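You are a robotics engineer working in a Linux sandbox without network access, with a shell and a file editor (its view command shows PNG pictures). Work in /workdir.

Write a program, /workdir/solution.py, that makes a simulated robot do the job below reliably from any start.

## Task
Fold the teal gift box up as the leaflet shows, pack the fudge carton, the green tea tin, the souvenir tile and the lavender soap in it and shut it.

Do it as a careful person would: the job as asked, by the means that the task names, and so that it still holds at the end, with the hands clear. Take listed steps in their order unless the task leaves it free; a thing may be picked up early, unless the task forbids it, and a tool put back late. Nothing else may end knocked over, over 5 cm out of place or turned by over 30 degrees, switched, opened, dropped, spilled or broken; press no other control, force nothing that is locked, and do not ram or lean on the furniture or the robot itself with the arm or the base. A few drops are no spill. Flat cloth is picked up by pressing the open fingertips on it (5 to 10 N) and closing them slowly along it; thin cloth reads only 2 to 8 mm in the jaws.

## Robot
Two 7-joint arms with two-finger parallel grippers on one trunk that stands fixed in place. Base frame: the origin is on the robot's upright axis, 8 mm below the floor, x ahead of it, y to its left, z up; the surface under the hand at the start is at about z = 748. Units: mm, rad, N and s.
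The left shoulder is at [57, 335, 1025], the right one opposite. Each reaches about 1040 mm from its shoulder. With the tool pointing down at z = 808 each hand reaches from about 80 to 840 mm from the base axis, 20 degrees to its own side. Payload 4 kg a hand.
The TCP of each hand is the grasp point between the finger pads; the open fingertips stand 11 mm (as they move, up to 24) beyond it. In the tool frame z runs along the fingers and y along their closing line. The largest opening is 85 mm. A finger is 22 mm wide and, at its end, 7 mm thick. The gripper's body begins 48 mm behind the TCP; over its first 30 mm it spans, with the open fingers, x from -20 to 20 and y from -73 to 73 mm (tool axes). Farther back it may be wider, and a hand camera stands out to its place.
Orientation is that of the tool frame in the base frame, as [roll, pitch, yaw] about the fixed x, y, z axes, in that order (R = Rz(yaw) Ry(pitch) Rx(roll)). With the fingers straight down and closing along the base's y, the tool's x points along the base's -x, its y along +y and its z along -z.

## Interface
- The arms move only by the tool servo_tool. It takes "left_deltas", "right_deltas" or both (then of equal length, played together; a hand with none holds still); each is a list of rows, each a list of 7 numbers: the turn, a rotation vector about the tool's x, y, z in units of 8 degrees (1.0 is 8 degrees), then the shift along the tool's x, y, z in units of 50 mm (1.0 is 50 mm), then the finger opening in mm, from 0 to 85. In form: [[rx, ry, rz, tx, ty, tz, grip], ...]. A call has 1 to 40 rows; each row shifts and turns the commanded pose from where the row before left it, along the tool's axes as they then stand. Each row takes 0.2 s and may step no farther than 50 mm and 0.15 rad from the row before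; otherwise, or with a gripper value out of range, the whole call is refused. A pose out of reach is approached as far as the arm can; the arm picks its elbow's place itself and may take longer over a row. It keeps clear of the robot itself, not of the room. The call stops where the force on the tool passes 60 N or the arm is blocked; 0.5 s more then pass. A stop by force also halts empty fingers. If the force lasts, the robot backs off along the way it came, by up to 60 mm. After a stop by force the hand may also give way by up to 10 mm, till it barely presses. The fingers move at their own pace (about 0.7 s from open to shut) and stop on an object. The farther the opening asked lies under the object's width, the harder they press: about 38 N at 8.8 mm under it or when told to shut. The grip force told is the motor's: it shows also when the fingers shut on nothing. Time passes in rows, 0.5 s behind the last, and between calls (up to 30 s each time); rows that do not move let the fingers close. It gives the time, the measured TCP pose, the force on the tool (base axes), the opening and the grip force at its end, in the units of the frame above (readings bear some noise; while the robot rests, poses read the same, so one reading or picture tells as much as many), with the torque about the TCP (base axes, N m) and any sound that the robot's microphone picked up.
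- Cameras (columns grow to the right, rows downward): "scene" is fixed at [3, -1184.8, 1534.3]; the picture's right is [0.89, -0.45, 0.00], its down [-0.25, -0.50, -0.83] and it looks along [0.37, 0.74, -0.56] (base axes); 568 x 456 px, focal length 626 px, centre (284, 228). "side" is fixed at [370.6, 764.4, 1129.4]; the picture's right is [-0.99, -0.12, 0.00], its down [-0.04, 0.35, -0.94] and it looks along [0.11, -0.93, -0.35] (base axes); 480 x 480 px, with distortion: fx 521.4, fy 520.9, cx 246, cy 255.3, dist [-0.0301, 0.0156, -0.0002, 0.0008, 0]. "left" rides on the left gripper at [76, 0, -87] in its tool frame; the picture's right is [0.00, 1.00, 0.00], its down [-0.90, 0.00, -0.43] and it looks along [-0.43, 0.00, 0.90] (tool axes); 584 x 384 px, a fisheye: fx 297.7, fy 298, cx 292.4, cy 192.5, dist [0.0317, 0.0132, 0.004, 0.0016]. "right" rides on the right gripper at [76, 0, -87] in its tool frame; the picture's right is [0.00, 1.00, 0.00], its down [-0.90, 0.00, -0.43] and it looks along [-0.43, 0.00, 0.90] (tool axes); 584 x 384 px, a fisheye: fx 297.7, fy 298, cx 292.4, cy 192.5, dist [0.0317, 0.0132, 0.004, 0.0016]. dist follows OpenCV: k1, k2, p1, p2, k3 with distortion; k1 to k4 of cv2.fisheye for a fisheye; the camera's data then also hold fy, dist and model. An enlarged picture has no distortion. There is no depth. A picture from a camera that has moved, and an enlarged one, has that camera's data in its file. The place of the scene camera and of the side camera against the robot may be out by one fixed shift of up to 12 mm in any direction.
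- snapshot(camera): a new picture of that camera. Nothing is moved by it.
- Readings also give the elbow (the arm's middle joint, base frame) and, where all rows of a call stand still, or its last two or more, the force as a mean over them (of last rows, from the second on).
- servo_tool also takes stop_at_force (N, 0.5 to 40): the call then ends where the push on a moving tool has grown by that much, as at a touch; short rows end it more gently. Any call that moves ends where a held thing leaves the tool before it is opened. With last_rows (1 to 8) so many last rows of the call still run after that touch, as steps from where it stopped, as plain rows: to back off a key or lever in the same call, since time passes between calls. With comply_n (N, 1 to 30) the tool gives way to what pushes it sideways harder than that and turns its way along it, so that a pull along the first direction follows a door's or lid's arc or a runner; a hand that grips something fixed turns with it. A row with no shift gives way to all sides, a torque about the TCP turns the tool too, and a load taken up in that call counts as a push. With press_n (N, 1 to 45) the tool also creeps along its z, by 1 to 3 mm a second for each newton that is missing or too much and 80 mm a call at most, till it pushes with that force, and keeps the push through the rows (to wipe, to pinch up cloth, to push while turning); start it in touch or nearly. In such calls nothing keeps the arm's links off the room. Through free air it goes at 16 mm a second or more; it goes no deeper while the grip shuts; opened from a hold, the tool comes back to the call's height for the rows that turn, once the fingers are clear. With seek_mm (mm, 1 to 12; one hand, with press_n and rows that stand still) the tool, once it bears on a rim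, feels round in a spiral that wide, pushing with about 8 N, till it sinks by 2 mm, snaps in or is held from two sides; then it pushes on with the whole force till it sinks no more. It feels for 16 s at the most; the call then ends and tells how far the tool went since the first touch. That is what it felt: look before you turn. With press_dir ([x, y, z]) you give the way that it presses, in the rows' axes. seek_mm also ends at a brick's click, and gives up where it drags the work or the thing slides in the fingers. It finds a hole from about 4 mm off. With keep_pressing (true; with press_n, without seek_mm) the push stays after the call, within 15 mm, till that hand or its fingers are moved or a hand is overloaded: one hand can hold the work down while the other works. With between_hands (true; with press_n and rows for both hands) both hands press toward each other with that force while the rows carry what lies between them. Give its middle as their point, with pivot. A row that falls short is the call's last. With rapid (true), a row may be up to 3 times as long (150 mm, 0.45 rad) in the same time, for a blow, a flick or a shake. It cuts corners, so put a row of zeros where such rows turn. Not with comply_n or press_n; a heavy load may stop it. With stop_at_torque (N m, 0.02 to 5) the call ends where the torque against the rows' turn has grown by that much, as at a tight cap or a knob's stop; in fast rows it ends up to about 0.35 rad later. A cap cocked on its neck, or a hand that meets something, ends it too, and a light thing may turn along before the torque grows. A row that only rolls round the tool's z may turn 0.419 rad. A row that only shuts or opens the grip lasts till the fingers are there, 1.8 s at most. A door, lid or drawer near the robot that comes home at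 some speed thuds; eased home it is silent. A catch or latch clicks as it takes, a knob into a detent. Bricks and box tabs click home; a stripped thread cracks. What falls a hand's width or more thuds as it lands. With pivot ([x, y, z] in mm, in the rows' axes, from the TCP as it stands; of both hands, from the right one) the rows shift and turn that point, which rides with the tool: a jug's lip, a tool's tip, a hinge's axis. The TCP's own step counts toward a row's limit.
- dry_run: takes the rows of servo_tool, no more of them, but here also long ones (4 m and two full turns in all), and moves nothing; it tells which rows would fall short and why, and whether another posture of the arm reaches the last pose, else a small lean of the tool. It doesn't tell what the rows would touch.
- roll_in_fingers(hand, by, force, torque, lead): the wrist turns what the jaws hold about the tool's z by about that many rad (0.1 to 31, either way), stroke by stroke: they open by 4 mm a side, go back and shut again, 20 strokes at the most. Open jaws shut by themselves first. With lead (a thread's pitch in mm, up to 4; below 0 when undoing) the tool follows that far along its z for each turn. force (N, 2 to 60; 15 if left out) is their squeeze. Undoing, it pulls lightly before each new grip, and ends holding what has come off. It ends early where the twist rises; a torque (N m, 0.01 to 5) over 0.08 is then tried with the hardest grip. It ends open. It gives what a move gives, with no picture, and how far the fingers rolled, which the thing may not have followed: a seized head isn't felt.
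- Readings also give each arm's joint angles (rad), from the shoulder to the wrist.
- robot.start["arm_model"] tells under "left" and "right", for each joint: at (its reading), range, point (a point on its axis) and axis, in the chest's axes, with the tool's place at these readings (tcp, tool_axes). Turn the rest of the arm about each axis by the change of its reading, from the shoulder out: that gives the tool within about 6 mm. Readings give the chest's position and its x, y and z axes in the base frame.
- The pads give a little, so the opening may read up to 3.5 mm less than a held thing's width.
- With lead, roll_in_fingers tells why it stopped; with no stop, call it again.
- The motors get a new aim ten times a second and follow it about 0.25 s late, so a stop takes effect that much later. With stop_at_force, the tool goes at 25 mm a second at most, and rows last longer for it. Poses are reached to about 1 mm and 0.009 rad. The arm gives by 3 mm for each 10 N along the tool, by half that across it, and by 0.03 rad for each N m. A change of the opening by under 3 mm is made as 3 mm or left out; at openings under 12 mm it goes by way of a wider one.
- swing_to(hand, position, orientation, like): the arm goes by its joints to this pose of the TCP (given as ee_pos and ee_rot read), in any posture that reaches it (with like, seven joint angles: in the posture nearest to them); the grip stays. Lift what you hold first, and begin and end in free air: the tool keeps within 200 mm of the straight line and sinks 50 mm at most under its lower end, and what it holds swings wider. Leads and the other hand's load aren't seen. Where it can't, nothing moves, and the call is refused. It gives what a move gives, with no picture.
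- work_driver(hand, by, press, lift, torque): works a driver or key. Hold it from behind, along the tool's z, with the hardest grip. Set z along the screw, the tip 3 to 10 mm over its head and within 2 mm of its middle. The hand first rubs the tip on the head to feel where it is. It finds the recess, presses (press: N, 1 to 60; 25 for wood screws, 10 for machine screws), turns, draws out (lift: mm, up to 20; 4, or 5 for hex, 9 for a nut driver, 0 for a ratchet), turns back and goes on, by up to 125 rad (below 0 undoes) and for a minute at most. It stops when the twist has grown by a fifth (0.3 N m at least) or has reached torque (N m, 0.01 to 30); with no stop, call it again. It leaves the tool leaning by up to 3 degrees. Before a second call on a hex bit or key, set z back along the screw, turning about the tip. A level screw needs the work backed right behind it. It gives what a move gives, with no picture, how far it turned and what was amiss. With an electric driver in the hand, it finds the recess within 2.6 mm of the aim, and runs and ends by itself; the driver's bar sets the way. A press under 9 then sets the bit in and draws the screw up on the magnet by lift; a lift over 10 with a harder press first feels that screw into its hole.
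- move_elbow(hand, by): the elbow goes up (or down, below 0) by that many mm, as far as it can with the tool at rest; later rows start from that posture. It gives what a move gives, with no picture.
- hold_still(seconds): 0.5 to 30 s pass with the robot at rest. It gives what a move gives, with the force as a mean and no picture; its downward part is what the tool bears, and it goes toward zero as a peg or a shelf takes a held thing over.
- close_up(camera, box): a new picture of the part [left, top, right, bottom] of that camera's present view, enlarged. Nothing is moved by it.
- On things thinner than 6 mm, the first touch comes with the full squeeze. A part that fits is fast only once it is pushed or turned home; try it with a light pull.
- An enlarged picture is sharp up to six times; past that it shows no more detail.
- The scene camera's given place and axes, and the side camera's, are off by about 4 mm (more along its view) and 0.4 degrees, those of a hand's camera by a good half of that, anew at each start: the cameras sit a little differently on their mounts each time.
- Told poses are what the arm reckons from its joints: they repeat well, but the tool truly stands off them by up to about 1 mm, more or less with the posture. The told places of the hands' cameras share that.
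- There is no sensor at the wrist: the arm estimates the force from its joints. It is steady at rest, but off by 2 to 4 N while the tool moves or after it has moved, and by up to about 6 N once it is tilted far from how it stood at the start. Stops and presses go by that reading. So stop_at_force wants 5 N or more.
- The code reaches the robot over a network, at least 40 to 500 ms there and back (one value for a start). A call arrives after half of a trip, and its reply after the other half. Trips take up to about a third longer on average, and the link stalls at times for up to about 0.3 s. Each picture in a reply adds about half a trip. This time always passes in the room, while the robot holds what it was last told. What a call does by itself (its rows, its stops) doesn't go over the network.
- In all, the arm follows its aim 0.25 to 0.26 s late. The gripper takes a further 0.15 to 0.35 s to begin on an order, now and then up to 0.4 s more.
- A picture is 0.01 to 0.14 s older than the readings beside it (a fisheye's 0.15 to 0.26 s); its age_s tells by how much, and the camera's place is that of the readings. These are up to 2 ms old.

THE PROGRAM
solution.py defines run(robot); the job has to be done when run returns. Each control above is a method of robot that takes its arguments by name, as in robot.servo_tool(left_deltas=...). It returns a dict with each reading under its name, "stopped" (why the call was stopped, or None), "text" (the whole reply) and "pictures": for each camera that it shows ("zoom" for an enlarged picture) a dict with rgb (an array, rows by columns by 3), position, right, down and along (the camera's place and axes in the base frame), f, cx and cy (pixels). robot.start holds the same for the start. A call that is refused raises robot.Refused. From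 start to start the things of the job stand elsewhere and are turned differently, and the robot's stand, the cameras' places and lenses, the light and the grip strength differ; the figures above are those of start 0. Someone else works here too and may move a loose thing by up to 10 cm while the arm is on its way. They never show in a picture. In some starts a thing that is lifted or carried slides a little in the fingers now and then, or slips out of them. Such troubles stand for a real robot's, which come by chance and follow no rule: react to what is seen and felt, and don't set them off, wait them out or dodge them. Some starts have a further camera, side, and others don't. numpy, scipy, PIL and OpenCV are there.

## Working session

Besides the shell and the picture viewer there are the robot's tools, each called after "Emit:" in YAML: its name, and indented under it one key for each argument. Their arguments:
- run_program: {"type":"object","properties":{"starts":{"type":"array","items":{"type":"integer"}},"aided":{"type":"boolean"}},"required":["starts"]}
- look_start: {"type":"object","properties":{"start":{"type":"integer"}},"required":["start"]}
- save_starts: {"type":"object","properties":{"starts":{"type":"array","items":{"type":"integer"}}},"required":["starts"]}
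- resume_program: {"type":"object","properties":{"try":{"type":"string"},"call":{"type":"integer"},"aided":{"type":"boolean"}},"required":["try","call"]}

Start 0 reads:
time: 0.0
left_ee_pos: [488.2, 238.7, 1034.9]
left_ee_rot: [3.141, 0.0, 3.141]
left_contact_force: [0.0, 0.0, 0.0]
left_moment: [0.0, 0.0, 0.0]
left_width: 85.3
left_finger_force: 0.0
left_joint angles: [-0.534, 0.667, -1.351, 1.477, 0.649, 1.511, 2.337]
left_elbow: [274.2, 468.7, 1359.1]
right_ee_pos: [474.7, -265.3, 1013.0]
right_ee_rot: [3.141, 0.0, 3.138]
right_contact_force: [0.0, 0.0, 0.0]
right_moment: [0.0, 0.0, 0.0]
right_width: 85.3
right_finger_force: 0.1
right_joint angles: [-0.642, 0.679, -1.398, 1.587, 0.672, 1.45, 2.337]
right_elbow: [261.2, -494.2, 1356.0]
chest position: [0.1, 0.1, 1024.7]
chest axes: [[1.0, -0.0003, 0.0], [0.0003, 1.0, 0.0], [0.0, 0.0, 1.0]]
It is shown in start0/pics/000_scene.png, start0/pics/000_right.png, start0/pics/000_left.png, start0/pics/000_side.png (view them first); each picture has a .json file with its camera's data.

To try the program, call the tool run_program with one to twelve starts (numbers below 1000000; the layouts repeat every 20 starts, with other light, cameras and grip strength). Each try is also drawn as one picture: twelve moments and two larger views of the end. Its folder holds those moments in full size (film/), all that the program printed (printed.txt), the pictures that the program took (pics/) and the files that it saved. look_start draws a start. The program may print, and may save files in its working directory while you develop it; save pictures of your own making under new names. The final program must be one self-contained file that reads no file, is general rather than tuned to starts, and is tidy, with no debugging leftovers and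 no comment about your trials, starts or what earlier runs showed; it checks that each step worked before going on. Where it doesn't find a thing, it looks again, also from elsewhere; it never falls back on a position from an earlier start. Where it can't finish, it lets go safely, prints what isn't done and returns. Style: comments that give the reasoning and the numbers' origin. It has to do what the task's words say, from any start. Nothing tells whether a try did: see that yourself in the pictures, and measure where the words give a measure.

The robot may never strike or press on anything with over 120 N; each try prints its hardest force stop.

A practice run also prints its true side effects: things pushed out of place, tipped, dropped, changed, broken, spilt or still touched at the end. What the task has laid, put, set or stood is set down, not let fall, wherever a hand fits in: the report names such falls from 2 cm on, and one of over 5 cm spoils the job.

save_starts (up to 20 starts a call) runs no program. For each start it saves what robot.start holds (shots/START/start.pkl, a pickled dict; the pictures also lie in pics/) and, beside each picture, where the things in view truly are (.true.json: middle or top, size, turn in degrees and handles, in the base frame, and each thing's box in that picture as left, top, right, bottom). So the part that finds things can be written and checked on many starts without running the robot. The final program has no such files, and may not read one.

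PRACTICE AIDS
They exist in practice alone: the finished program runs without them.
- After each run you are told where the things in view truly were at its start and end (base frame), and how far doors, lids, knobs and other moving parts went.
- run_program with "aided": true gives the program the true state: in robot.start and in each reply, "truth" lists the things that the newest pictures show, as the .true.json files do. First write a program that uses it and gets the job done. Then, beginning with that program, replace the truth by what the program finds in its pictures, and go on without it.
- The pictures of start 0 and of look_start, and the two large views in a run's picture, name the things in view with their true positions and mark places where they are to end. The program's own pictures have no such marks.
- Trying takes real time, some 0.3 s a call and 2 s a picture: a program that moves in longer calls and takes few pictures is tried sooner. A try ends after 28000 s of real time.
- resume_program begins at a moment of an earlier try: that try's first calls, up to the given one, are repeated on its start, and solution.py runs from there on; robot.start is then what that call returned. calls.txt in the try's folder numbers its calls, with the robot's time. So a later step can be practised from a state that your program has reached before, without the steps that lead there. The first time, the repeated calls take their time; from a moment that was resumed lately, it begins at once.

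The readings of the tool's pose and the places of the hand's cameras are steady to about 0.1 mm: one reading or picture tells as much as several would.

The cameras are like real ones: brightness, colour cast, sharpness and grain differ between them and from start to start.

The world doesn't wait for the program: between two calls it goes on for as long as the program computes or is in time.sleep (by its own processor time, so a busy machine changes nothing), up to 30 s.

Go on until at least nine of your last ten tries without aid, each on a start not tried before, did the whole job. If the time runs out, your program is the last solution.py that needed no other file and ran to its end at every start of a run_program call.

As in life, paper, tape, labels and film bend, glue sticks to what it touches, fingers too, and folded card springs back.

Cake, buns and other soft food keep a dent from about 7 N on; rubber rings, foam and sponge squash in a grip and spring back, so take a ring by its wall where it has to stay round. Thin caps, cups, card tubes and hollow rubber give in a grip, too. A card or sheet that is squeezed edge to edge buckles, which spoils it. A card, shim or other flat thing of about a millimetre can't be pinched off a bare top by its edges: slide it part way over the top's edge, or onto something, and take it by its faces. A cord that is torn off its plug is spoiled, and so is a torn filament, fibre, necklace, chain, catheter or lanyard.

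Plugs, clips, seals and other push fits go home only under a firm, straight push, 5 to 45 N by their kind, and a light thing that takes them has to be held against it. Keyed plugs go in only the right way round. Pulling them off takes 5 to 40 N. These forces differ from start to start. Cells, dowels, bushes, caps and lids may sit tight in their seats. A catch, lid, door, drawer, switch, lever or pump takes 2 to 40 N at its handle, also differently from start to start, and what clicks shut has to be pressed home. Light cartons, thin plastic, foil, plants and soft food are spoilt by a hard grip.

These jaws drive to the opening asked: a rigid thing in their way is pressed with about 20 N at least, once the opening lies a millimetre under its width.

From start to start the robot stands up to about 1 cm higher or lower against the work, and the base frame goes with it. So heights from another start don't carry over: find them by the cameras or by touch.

```bash
cd /workdir; ls -laR . | head -50; for f in start0/pics/*.json; do echo $f; cat $f; echo; done; nproc; free -g; python3 -V
```

```text
.:
total 16
drwxr-xr-x  4 agent agent 4096 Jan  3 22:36 .
drwxr-xr-x 22 root  root  4096 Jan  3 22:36 ..
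drwxr-xr-x  2 agent agent 4096 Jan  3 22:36 pics
drwxr-xr-x  3 agent agent 4096 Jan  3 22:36 start0

./pics:
total 8
drwxr-xr-x 2 agent agent 4096 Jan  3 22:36 .
drwxr-xr-x 4 agent agent 4096 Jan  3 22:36 ..

./start0:
total 12
drwxr-xr-x 3 agent agent 4096 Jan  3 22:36 .
drwxr-xr-x 4 agent agent 4096 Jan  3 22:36 ..
drwxr-xr-x 2 agent agent 4096 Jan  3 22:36 pics

./start0/pics:
total 1296
drwxr-xr-x 2 agent agent   4096 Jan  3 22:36 .
drwxr-xr-x 3 agent agent   4096 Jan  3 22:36 ..
-rw-r--r-- 1 agent agent    264 Jan  1  1970 000_left.json
-rw-r--r-- 1 agent agent 317865 Jan  1  1970 000_left.png
-rw-r--r-- 1 agent agent    269 Jan  1  1970 000_right.json
-rw-r--r-- 1 agent agent 314451 Jan  1  1970 000_right.png
-rw-r--r-- 1 agent agent    196 Jan  1  1970 000_scene.json
-rw-r--r-- 1 agent agent 364592 Jan  1  1970 000_scene.png
-rw-r--r-- 1 agent agent    274 Jan  1  1970 000_side.json
-rw-r--r-- 1 agent agent 297223 Jan  1  1970 000_side.png
start0/pics/000_left.json
{"position": [413.3, 238.1, 1120.8], "right": [-0.0009, 1.0, -0.0004], "down": [0.9028, 0.001, 0.4302], "along": [0.4302, -0.0, -0.9028], "f": 297.7, "cx": 292.4, "cy": 192.5, "fy": 298.0, "dist": [0.0317, 0.0132, 0.004, 0.0016], "model": "fisheye", "age_s": 0.24}
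start0/pics/000_right.json
{"position": [398.3, -264.6, 1098.7], "right": [0.0026, 1.0, 0.0003], "down": [0.9027, -0.0024, 0.4305], "along": [0.4305, -0.0008, -0.9026], "f": 297.7, "cx": 292.4, "cy": 192.5, "fy": 298.0, "dist": [0.0317, 0.0132, 0.004, 0.0016], "model": "fisheye", "age_s": 0.233}
start0/pics/000_scene.json
{"position": [3.0, -1184.8, 1534.3], "right": [0.8936, -0.4489, 0.0], "down": [-0.2515, -0.5008, -0.8282], "along": [0.3718, 0.7401, -0.5604], "f": 626.4, "cx": 284.0, "cy": 228.0, "age_s": 0.064}
start0/pics/000_side.json
{"position": [370.6, 764.4, 1129.4], "right": [-0.9933, -0.1152, 0.0], "down": [-0.0405, 0.3497, -0.936], "along": [0.1078, -0.9298, -0.352], "f": 521.4, "cx": 246.0, "cy": 255.3, "fy": 520.9, "dist": [-0.0301, 0.0156, -0.0002, 0.0008, 0], "model": "radial", "age_s": 0.118}
2
               total        used        free      shared  buff/cache   available
Mem:               3           0           3           0           0           3
Swap:              0           0           0
Python 3.13.15
```

View /workdir/start0/pics/000_scene.png

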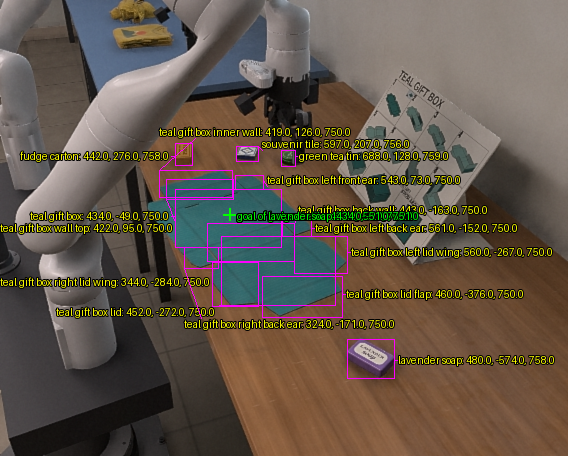

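View /workdir/start0/pics/000_right.png

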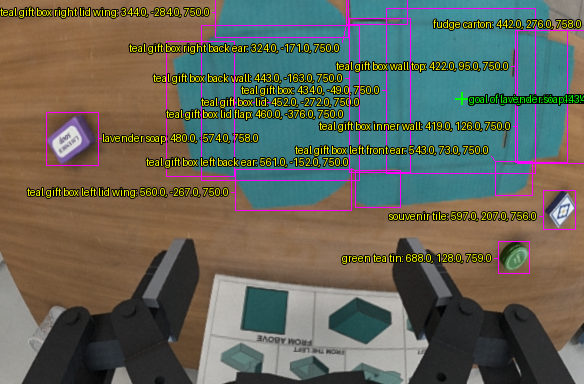

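View /workdir/start0/pics/000_left.png

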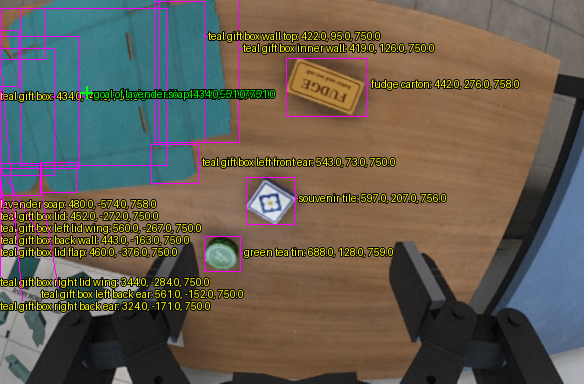

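View /workdir/start0/pics/000_side.png

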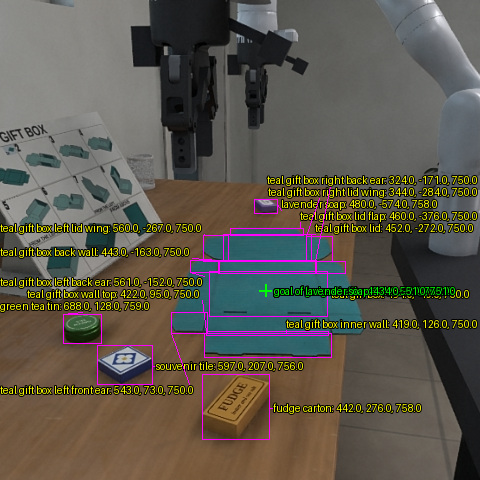

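Emit:
save_starts:
  starts: [0,1,2,3,4,5,6,7,8,9,10,11,12,13,14,15,16,17,18,19]

```text
shots/0: start.pkl, pics/000_scene.true.json, pics/000_right.true.json, pics/000_left.true.json, pics/000_side.true.json
shots/1: start.pkl, pics/000_scene.true.json, pics/000_right.true.json, pics/000_left.true.json, pics/000_side.true.json
shots/2: start.pkl, pics/000_scene.true.json, pics/000_right.true.json, pics/000_left.true.json, pics/000_side.true.json
shots/3: start.pkl, pics/000_scene.true.json, pics/000_right.true.json, pics/000_left.true.json, pics/000_side.true.json
shots/4: start.pkl, pics/000_scene.true.json, pics/000_right.true.json, pics/000_left.true.json, pics/000_side.true.json
shots/5: start.pkl, pics/000_scene.true.json, pics/000_right.true.json, pics/000_left.true.json, pics/000_side.true.json
shots/6: start.pkl, pics/000_scene.true.json, pics/000_right.true.json, pics/000_left.true.json, pics/000_side.true.json
shots/7: start.pkl, pics/000_scene.true.json, pics/000_right.true.json, pics/000_left.true.json, pics/000_side.true.json
shots/8: start.pkl, pics/000_scene.true.json, pics/000_right.true.json, pics/000_left.true.json, pics/000_side.true.json
shots/9: start.pkl, pics/000_scene.true.json, pics/000_right.true.json, pics/000_left.true.json, pics/000_side.true.json
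shots/10: start.pkl, pics/000_scene.true.json, pics/000_right.true.json, pics/000_left.true.json, pics/000_side.true.json
shots/11: start.pkl, pics/000_scene.true.json, pics/000_right.true.json, pics/000_left.true.json, pics/000_side.true.json
shots/12: start.pkl, pics/000_scene.true.json, pics/000_right.true.json, pics/000_left.true.json, pics/000_side.true.json
shots/13: start.pkl, pics/000_scene.true.json, pics/000_right.true.json, pics/000_left.true.json, pics/000_side.true.json
shots/14: start.pkl, pics/000_scene.true.json, pics/000_right.true.json, pics/000_left.true.json, pics/000_side.true.json
shots/15: start.pkl, pics/000_scene.true.json, pics/000_right.true.json, pics/000_left.true.json, pics/000_side.true.json
shots/16: start.pkl, pics/000_scene.true.json, pics/000_right.true.json, pics/000_left.true.json, pics/000_side.true.json
shots/17: start.pkl, pics/000_scene.true.json, pics/000_right.true.json, pics/000_left.true.json, pics/000_side.true.json
shots/18: start.pkl, pics/000_scene.true.json, pics/000_right.true.json, pics/000_left.true.json, pics/000_side.true.json
shots/19: start.pkl, pics/000_scene.true.json, pics/000_right.true.json, pics/000_left.true.json, pics/000_side.true.json
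```

```bash
cd /workdir; ls shots/0 shots/0/pics; cat shots/0/pics/000_scene.true.json; echo; python3 -c "
import pickle
d=pickle.load(open('shots/0/start.pkl','rb'))
for k,v in d.items():
    if k!='pictures': print(k,':',v)
for k,v in d['pictures'].items(): print(k,{a:b for a,b in v.items() if a!='rgb'})
"; pip list 2>/dev/null
```

```text
shots/0:
pics
start.pkl

shots/0/pics:
000_left.json
000_left.png
000_left.true.json
000_right.json
000_right.png
000_right.true.json
000_scene.json
000_scene.png
000_scene.true.json
000_side.json
000_side.png
000_side.true.json
{"time_s": 0.0, "things": [{"name": "teal gift box", "centre": [434.0, -49.0, 750.0], "size": [183.0, 173.0, 3.0], "yaw": -175.0, "tilt": 0, "foot_top_z": [748.0, 751.0], "box": [175, 189, 281, 247]}, {"name": "fudge carton", "centre": [442.0, 276.0, 758.0], "size": [85.0, 42.0, 20.0], "yaw": -109.0, "tilt": 0, "foot_top_z": [748.0, 768.0], "box": [175, 143, 192, 165]}, {"name": "teal gift box inside", "top": [434.0, -51.0, 751.0], "size": [156.0, 136.0], "yaw": -175.0}, {"name": "green tea tin", "centre": [688.0, 128.0, 759.0], "size": [52.0, 52.0, 21.0], "yaw": 38.0, "tilt": 0, "foot_top_z": [748.0, 769.0], "box": [281, 150, 295, 166]}, {"name": "souvenir tile", "centre": [597.0, 207.0, 756.0], "size": [50.0, 50.0, 16.0], "yaw": 145.0, "tilt": 0, "foot_top_z": [748.0, 764.0], "box": [236, 146, 258, 161]}, {"name": "lavender soap", "centre": [480.0, -574.0, 758.0], "size": [70.0, 44.0, 20.0], "yaw": -66.0, "tilt": 0, "foot_top_z": [748.0, 768.0], "box": [347, 339, 394, 378]}, {"name": "teal gift box lid", "centre": [452.0, -272.0, 750.0], "moves": "turns", "axis": [-1.0, -0.08, 0.0], "pivot": [445.0, -191.0, 750.0], "now": 0.0, "shut_open": [90.0, 0.0], "box": [221, 236, 335, 305]}, {"name": "teal gift box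 left lid wing", "centre": [560.0, -267.0, 750.0], "handles": [[579.0, -278.0, 750.0]], "moves": "turns", "axis": [0.08, -1.0, 0.0], "pivot": [539.0, -265.0, 750.0], "now": 0.0, "shut_open": [90.0, 0.0], "box": [294, 236, 347, 273]}, {"name": "teal gift box back wall", "centre": [443.0, -163.0, 750.0], "moves": "turns", "axis": [-1.0, -0.08, 0.0], "pivot": [441.0, -136.0, 750.0], "now": -0.0, "shut_open": [90.0, 0.0], "box": [207, 223, 294, 261]}, {"name": "teal gift box lid flap", "centre": [460.0, -376.0, 750.0], "handles": [[462.0, -392.0, 750.0]], "moves": "turns", "axis": [-1.0, -0.08, 0.0], "pivot": [458.0, -353.0, 750.0], "now": 0.0, "shut_open": [90.0, 0.0], "box": [262, 276, 342, 317]}, {"name": "teal gift box right lid wing", "centre": [344.0, -284.0, 750.0], "handles": [[328.0, -299.0, 750.0]], "moves": "turns", "axis": [-0.08, 1.0, 0.0], "pivot": [365.0, -279.0, 750.0], "now": 0.0, "shut_open": [90.0, 0.0], "box": [212, 262, 258, 306]}, {"name": "teal gift box left back ear", "centre": [561.0, -152.0, 750.0], "handles": [[552.0, -175.0, 750.0]], "moves": "turns", "axis": [-1.0, -0.08, 0.0], "pivot": [560.0, -123.0, 750.0], "now": 0.0, "shut_open": [90.0, 0.0], "box": [282, 216, 311, 236]}, {"name": "teal gift box inner wall", "centre": [419.0, 126.0, 750.0], "handles": [[418.0, 145.0, 750.0]], "moves": "turns", "axis": [1.0, 0.08, 0.0], "pivot": [421.0, 98.0, 750.0], "now": -0.0, "shut_open": [90.0, 0.0], "box": [159, 170, 232, 197]}, {"name": "teal gift box right back ear", "centre": [324.0, -171.0, 750.0], "handles": [[330.0, -194.0, 750.0]], "moves": "turns", "axis": [-1.0, -0.08, 0.0], "pivot": [321.0, -142.0, 750.0], "now": 0.0, "shut_open": [90.0, 0.0], "box": [184, 247, 218, 268]}, {"name": "teal gift box wall top", "centre": [422.0, 95.0, 750.0], "moves":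 "turns", "axis": [1.0, 0.08, 0.0], "pivot": [422.0, 92.0, 750.0], "now": -0.0, "shut_open": [90.0, 0.0], "box": [166, 179, 233, 199]}, {"name": "teal gift box left front ear", "centre": [543.0, 73.0, 750.0], "handles": [[530.0, 94.0, 750.0]], "moves": "turns", "axis": [1.0, 0.08, 0.0], "pivot": [546.0, 43.0, 750.0], "now": -0.0, "shut_open": [90.0, 0.0], "box": [235, 175, 263, 189]}]}
stopped : None
text : time: 0.0
left_ee_pos: [488.2, 238.7, 1034.9]
left_ee_rot: [3.141, 0.0, 3.141]
left_contact_force: [0.0, 0.0, 0.0]
left_moment: [0.0, 0.0, 0.0]
left_width: 85.3
left_finger_force: 0.0
left_joint angles: [-0.534, 0.667, -1.351, 1.477, 0.649, 1.511, 2.337]
left_elbow: [274.2, 468.7, 1359.1]
right_ee_pos: [474.7, -265.3, 1013.0]
right_ee_rot: [3.141, 0.0, 3.138]
right_contact_force: [0.0, 0.0, 0.0]
right_moment: [0.0, 0.0, 0.0]
right_width: 85.3
right_finger_force: 0.1
right_joint angles: [-0.642, 0.679, -1.398, 1.587, 0.672, 1.45, 2.337]
right_elbow: [261.2, -494.2, 1356.0]
chest position: [0.1, 0.1, 1024.7]
chest axes: [[1.0, -0.0003, 0.0], [0.0003, 1.0, 0.0], [0.0, 0.0, 1.0]]
time : 0.0
left_ee_pos : [488.2, 238.7, 1034.9]
left_ee_rot : [3.141, 0.0, 3.141]
left_contact_force : [0.0, 0.0, 0.0]
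left_moment : [0.0, 0.0, 0.0]
left_width : 85.3
left_finger_force : 0.0
left_joint angles : [-0.534, 0.667, -1.351, 1.477, 0.649, 1.511, 2.337]
left_elbow : [274.2, 468.7, 1359.1]
right_ee_pos : [474.7, -265.3, 1013.0]
right_ee_rot : [3.141, 0.0, 3.138]
right_contact_force : [0.0, 0.0, 0.0]
right_moment : [0.0, 0.0, 0.0]
right_width : 85.3
right_finger_force : 0.1
right_joint angles : [-0.642, 0.679, -1.398, 1.587, 0.672, 1.45, 2.337]
right_elbow : [261.2, -494.2, 1356.0]
chest position : [0.1, 0.1, 1024.7]
chest axes : [[1.0, -0.0003, 0.0], [0.0003, 1.0, 0.0], [0.0, 0.0, 1.0]]
arm_model : {'left': {'at': [-0.53477, 0.66654, -1.35106, 1.47585, 0.64926, 1.51093, 2.337], 'range': [[-3.05433, 3.05433], [-2.19911, 2.19911], [-3.05433, 3.05433], [0.03491, 2.53073], [-3.05433, 3.05433], [-2.04204, 2.04204], [-3.05433, 3.05433]], 'point': [[60.0, 330.0, -128.4], [57.3, 334.6, 0.0], [165.9, 406.4, 165.4], [274.3, 469.0, 334.6], [415.1, 315.4, 326.0], [488.3, 239.1, 319.7], [488.2, 239.0, 152.2]], 'axis': [[0.0, 0.0, -1.0], [-0.5096, 0.8604, 0.0], [0.5319, 0.3151, 0.786], [0.5489, 0.5784, -0.6034], [0.6923, -0.7192, -0.0596], [0.7205, 0.6935, 0.0001], [0.0002, 0.0, -1.0]], 'slides': [False, False, False, False, False, False, False], 'tcp': [488.3, 239.0, 10.2], 'tool_axes': [[-1.0, -0.0002, -0.0002], [-0.0002, 1.0, 0.0], [0.0002, 0.0, -1.0]]}, 'right': {'at': [-0.6428, 0.67841, -1.39731, 1.58581, 0.67178, 1.4495, 2.33647], 'range': [[-3.05433, 3.05433], [-2.19911, 2.19911], [-3.05433, 3.05433], [0.03491, 2.53073], [-3.05433, 3.05433], [-2.04204, 2.04204], [-3.05433, 3.05433]], 'point': [[60.0, -330.0, -128.4], [56.8, -334.3, 0.0], [158.6, -418.5, 163.8], [261.1, -493.9, 331.5], [401.7, -341.3, 310.5], [474.7, -265.6, 297.8], [474.7, -265.4, 130.3]], 'axis': [[0.0, 0.0, 1.0], [0.5994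, 0.8005, 0.0], [-0.5023, 0.3761, -0.7786], [-0.5104, 0.5979, 0.6181], [-0.6904, -0.7134, 0.12], [-0.7186, 0.6954, 0.0002], [-0.0005, -0.0008, 1.0]], 'slides': [False, False, False, False, False, False, False], 'tcp': [474.7, -265.3, -11.7], 'tool_axes': [[-1.0, 0.0033, -0.0005], [0.0033, 1.0, 0.0008], [0.0005, 0.0008, -1.0]]}}
scene {'position': array([    3. , -1184.8,  1534.3]), 'right': array([ 0.8936, -0.4489,  0.    ]), 'down': array([-0.2515, -0.5008, -0.8282]), 'along': array([ 0.3718,  0.7401, -0.5604]), 'f': 626.4, 'cx': 284.0, 'cy': 228.0, 'age_s': 0.064}
right {'position': array([ 398.3, -264.6, 1098.7]), 'right': array([2.6e-03, 1.0e+00, 3.0e-04]), 'down': array([ 0.9027, -0.0024,  0.4305]), 'along': array([ 4.305e-01, -8.000e-04, -9.026e-01]), 'f': 297.7, 'cx': 292.4, 'cy': 192.5, 'fy': 298.0, 'dist': array([0.0317, 0.0132, 0.004 , 0.0016]), 'model': 'fisheye', 'age_s': 0.233}
left {'position': array([ 413.3,  238.1, 1120.8]), 'right': array([-9.e-04,  1.e+00, -4.e-04]), 'down': array([0.9028, 0.001 , 0.4302]), 'along': array([ 0.4302, -0.    , -0.9028]), 'f': 297.7, 'cx': 292.4, 'cy': 192.5, 'fy': 298.0, 'dist': array([0.0317, 0.0132, 0.004 , 0.0016]), 'model': 'fisheye', 'age_s': 0.24}
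side {'position': array([ 370.6,  764.4, 1129.4]), 'right': array([-0.9933, -0.1152,  0.    ]), 'down': array([-0.0405,  0.3497, -0.936 ]), 'along': array([ 0.1078, -0.9298, -0.352 ]), 'f': 521.4, 'cx': 246.0, 'cy': 255.3, 'fy': 520.9, 'dist': array([-0.0301,  0.0156, -0.0002,  0.0008,  0.    ]), 'model': 'radial', 'age_s': 0.118}
```

```bash
cd /workdir; mkdir -p tmp; python3 -c "
import pickle, numpy as np
from PIL import Image
ims=[]
for s in range(20):
    d=pickle.load(open(f'shots/{s}/start.pkl','rb'))
    print(s, list(d['pictures'].keys()), d['pictures']['scene']['rgb'].shape, d['pictures']['scene']['position'], d['left_ee_pos'], d['right_ee_pos'])
    ims.append(d['pictures']['scene']['rgb'])
for k in range(2):
    W=Image.new('RGB',(568*4,456*3))
    for i in range(10):
        W.paste(Image.fromarray(ims[k*10+i]),((i%4)*568,(i//4)*456))
    W.save(f'tmp/scenes{k}.png')
"
```

```text
0 ['scene', 'right', 'left', 'side'] (456, 568, 3) [    3.  -1184.8  1534.3] [488.2, 238.7, 1034.9] [474.7, -265.3, 1013.0]
1 ['scene', 'right', 'left', 'side'] (456, 568, 3) [ 983.7  346.6 1639.6] [525.3, 325.3, 1034.2] [527.1, -132.0, 1006.5]
2 ['scene', 'right', 'left', 'side'] (456, 568, 3) [ 162.9 -433.5 1462.6] [469.2, 416.7, 1031.7] [376.3, 7.4, 1028.9]
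3 ['scene', 'right', 'left', 'side'] (456, 568, 3) [ 325.4  759.4 1436.9] [532.4, 397.9, 1022.6] [530.5, -117.2, 1012.4]
4 ['scene', 'right', 'left', 'side'] (456, 568, 3) [ -153.6 -1257.6  1740.7] [491.3, 425.9, 995.8] [374.0, -36.4, 1031.8]
5 ['scene', 'right', 'left', 'side'] (456, 568, 3) [1112.9 -439.5 1502.9] [464.1, 282.8, 1075.3] [524.9, -139.2, 1006.6]
6 ['scene', 'right', 'left', 'side'] (456, 568, 3) [ -37.4 1745.4 2116. ] [447.5, 308.8, 1081.8] [459.3, -22.3, 981.6]
7 ['scene', 'right', 'left', 'side'] (456, 568, 3) [ 222.  -741.  1553.1] [442.5, 315.7, 1072.8] [453.9, -73.1, 1058.0]
8 ['scene', 'right', 'left', 'side'] (456, 568, 3) [ 132.1 -731.1 1401.3] [484.5, 398.0, 1031.3] [447.2, -107.4, 1063.1]
9 ['scene', 'right', 'left', 'side'] (456, 568, 3) [ 995.6 -573.9 1425.9] [508.4, 410.3, 1079.5] [451.1, -89.5, 1039.9]
10 ['scene', 'right', 'left', 'side'] (456, 568, 3) [ 177.3 -883.4 1832. ] [486.6, 452.1, 1082.9] [454.7, -69.5, 1085.4]
11 ['scene', 'right', 'left', 'side'] (456, 568, 3) [-107.2  319.7 1598.6] [470.1, 272.2, 1051.7] [440.2, -133.0, 1071.0]
12 ['scene', 'right', 'left', 'side'] (456, 568, 3) [ 753.9 -629.8 1577.1] [496.6, 220.3, 1050.5] [476.0, -262.5, 1075.7]
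13 ['scene', 'right', 'left', 'side'] (456, 568, 3) [ 261.6 -652.2 1459.9] [479.3, 387.2, 1034.5] [376.4, -1.6, 1081.9]
14 ['scene', 'right', 'left', 'side'] (456, 568, 3) [  97.3  707.5 1447.2] [512.5, 450.5, 1009.1] [530.5, -117.2, 981.5]
15 ['scene', 'right', 'left', 'side'] (456, 568, 3) [-288.1 1311.5 1810.3] [405.7, 478.6, 1085.0] [376.5, 3.8, 1048.0]
16 ['scene', 'right', 'left', 'side'] (456, 568, 3) [ 435.3 -803.2 1420.4] [439.3, 318.7, 1077.2] [454.5, -69.8, 1035.8]
17 ['scene', 'right', 'left', 'side'] (456, 568, 3) [  406.1 -1406.9  1720.2] [467.3, 398.9, 1006.4] [374.9, -29.8, 1053.3]
18 ['scene', 'right', 'left', 'side'] (456, 568, 3) [ 230.2  771.7 1518.2] [544.6, 519.2, 981.5] [452.4, -82.6, 1028.8]
19 ['scene', 'right', 'left', 'side'] (456, 568, 3) [ 287.9 1041.8 1620.8] [483.9, 247.5, 1013.6] [512.1, -179.9, 995.7]
```

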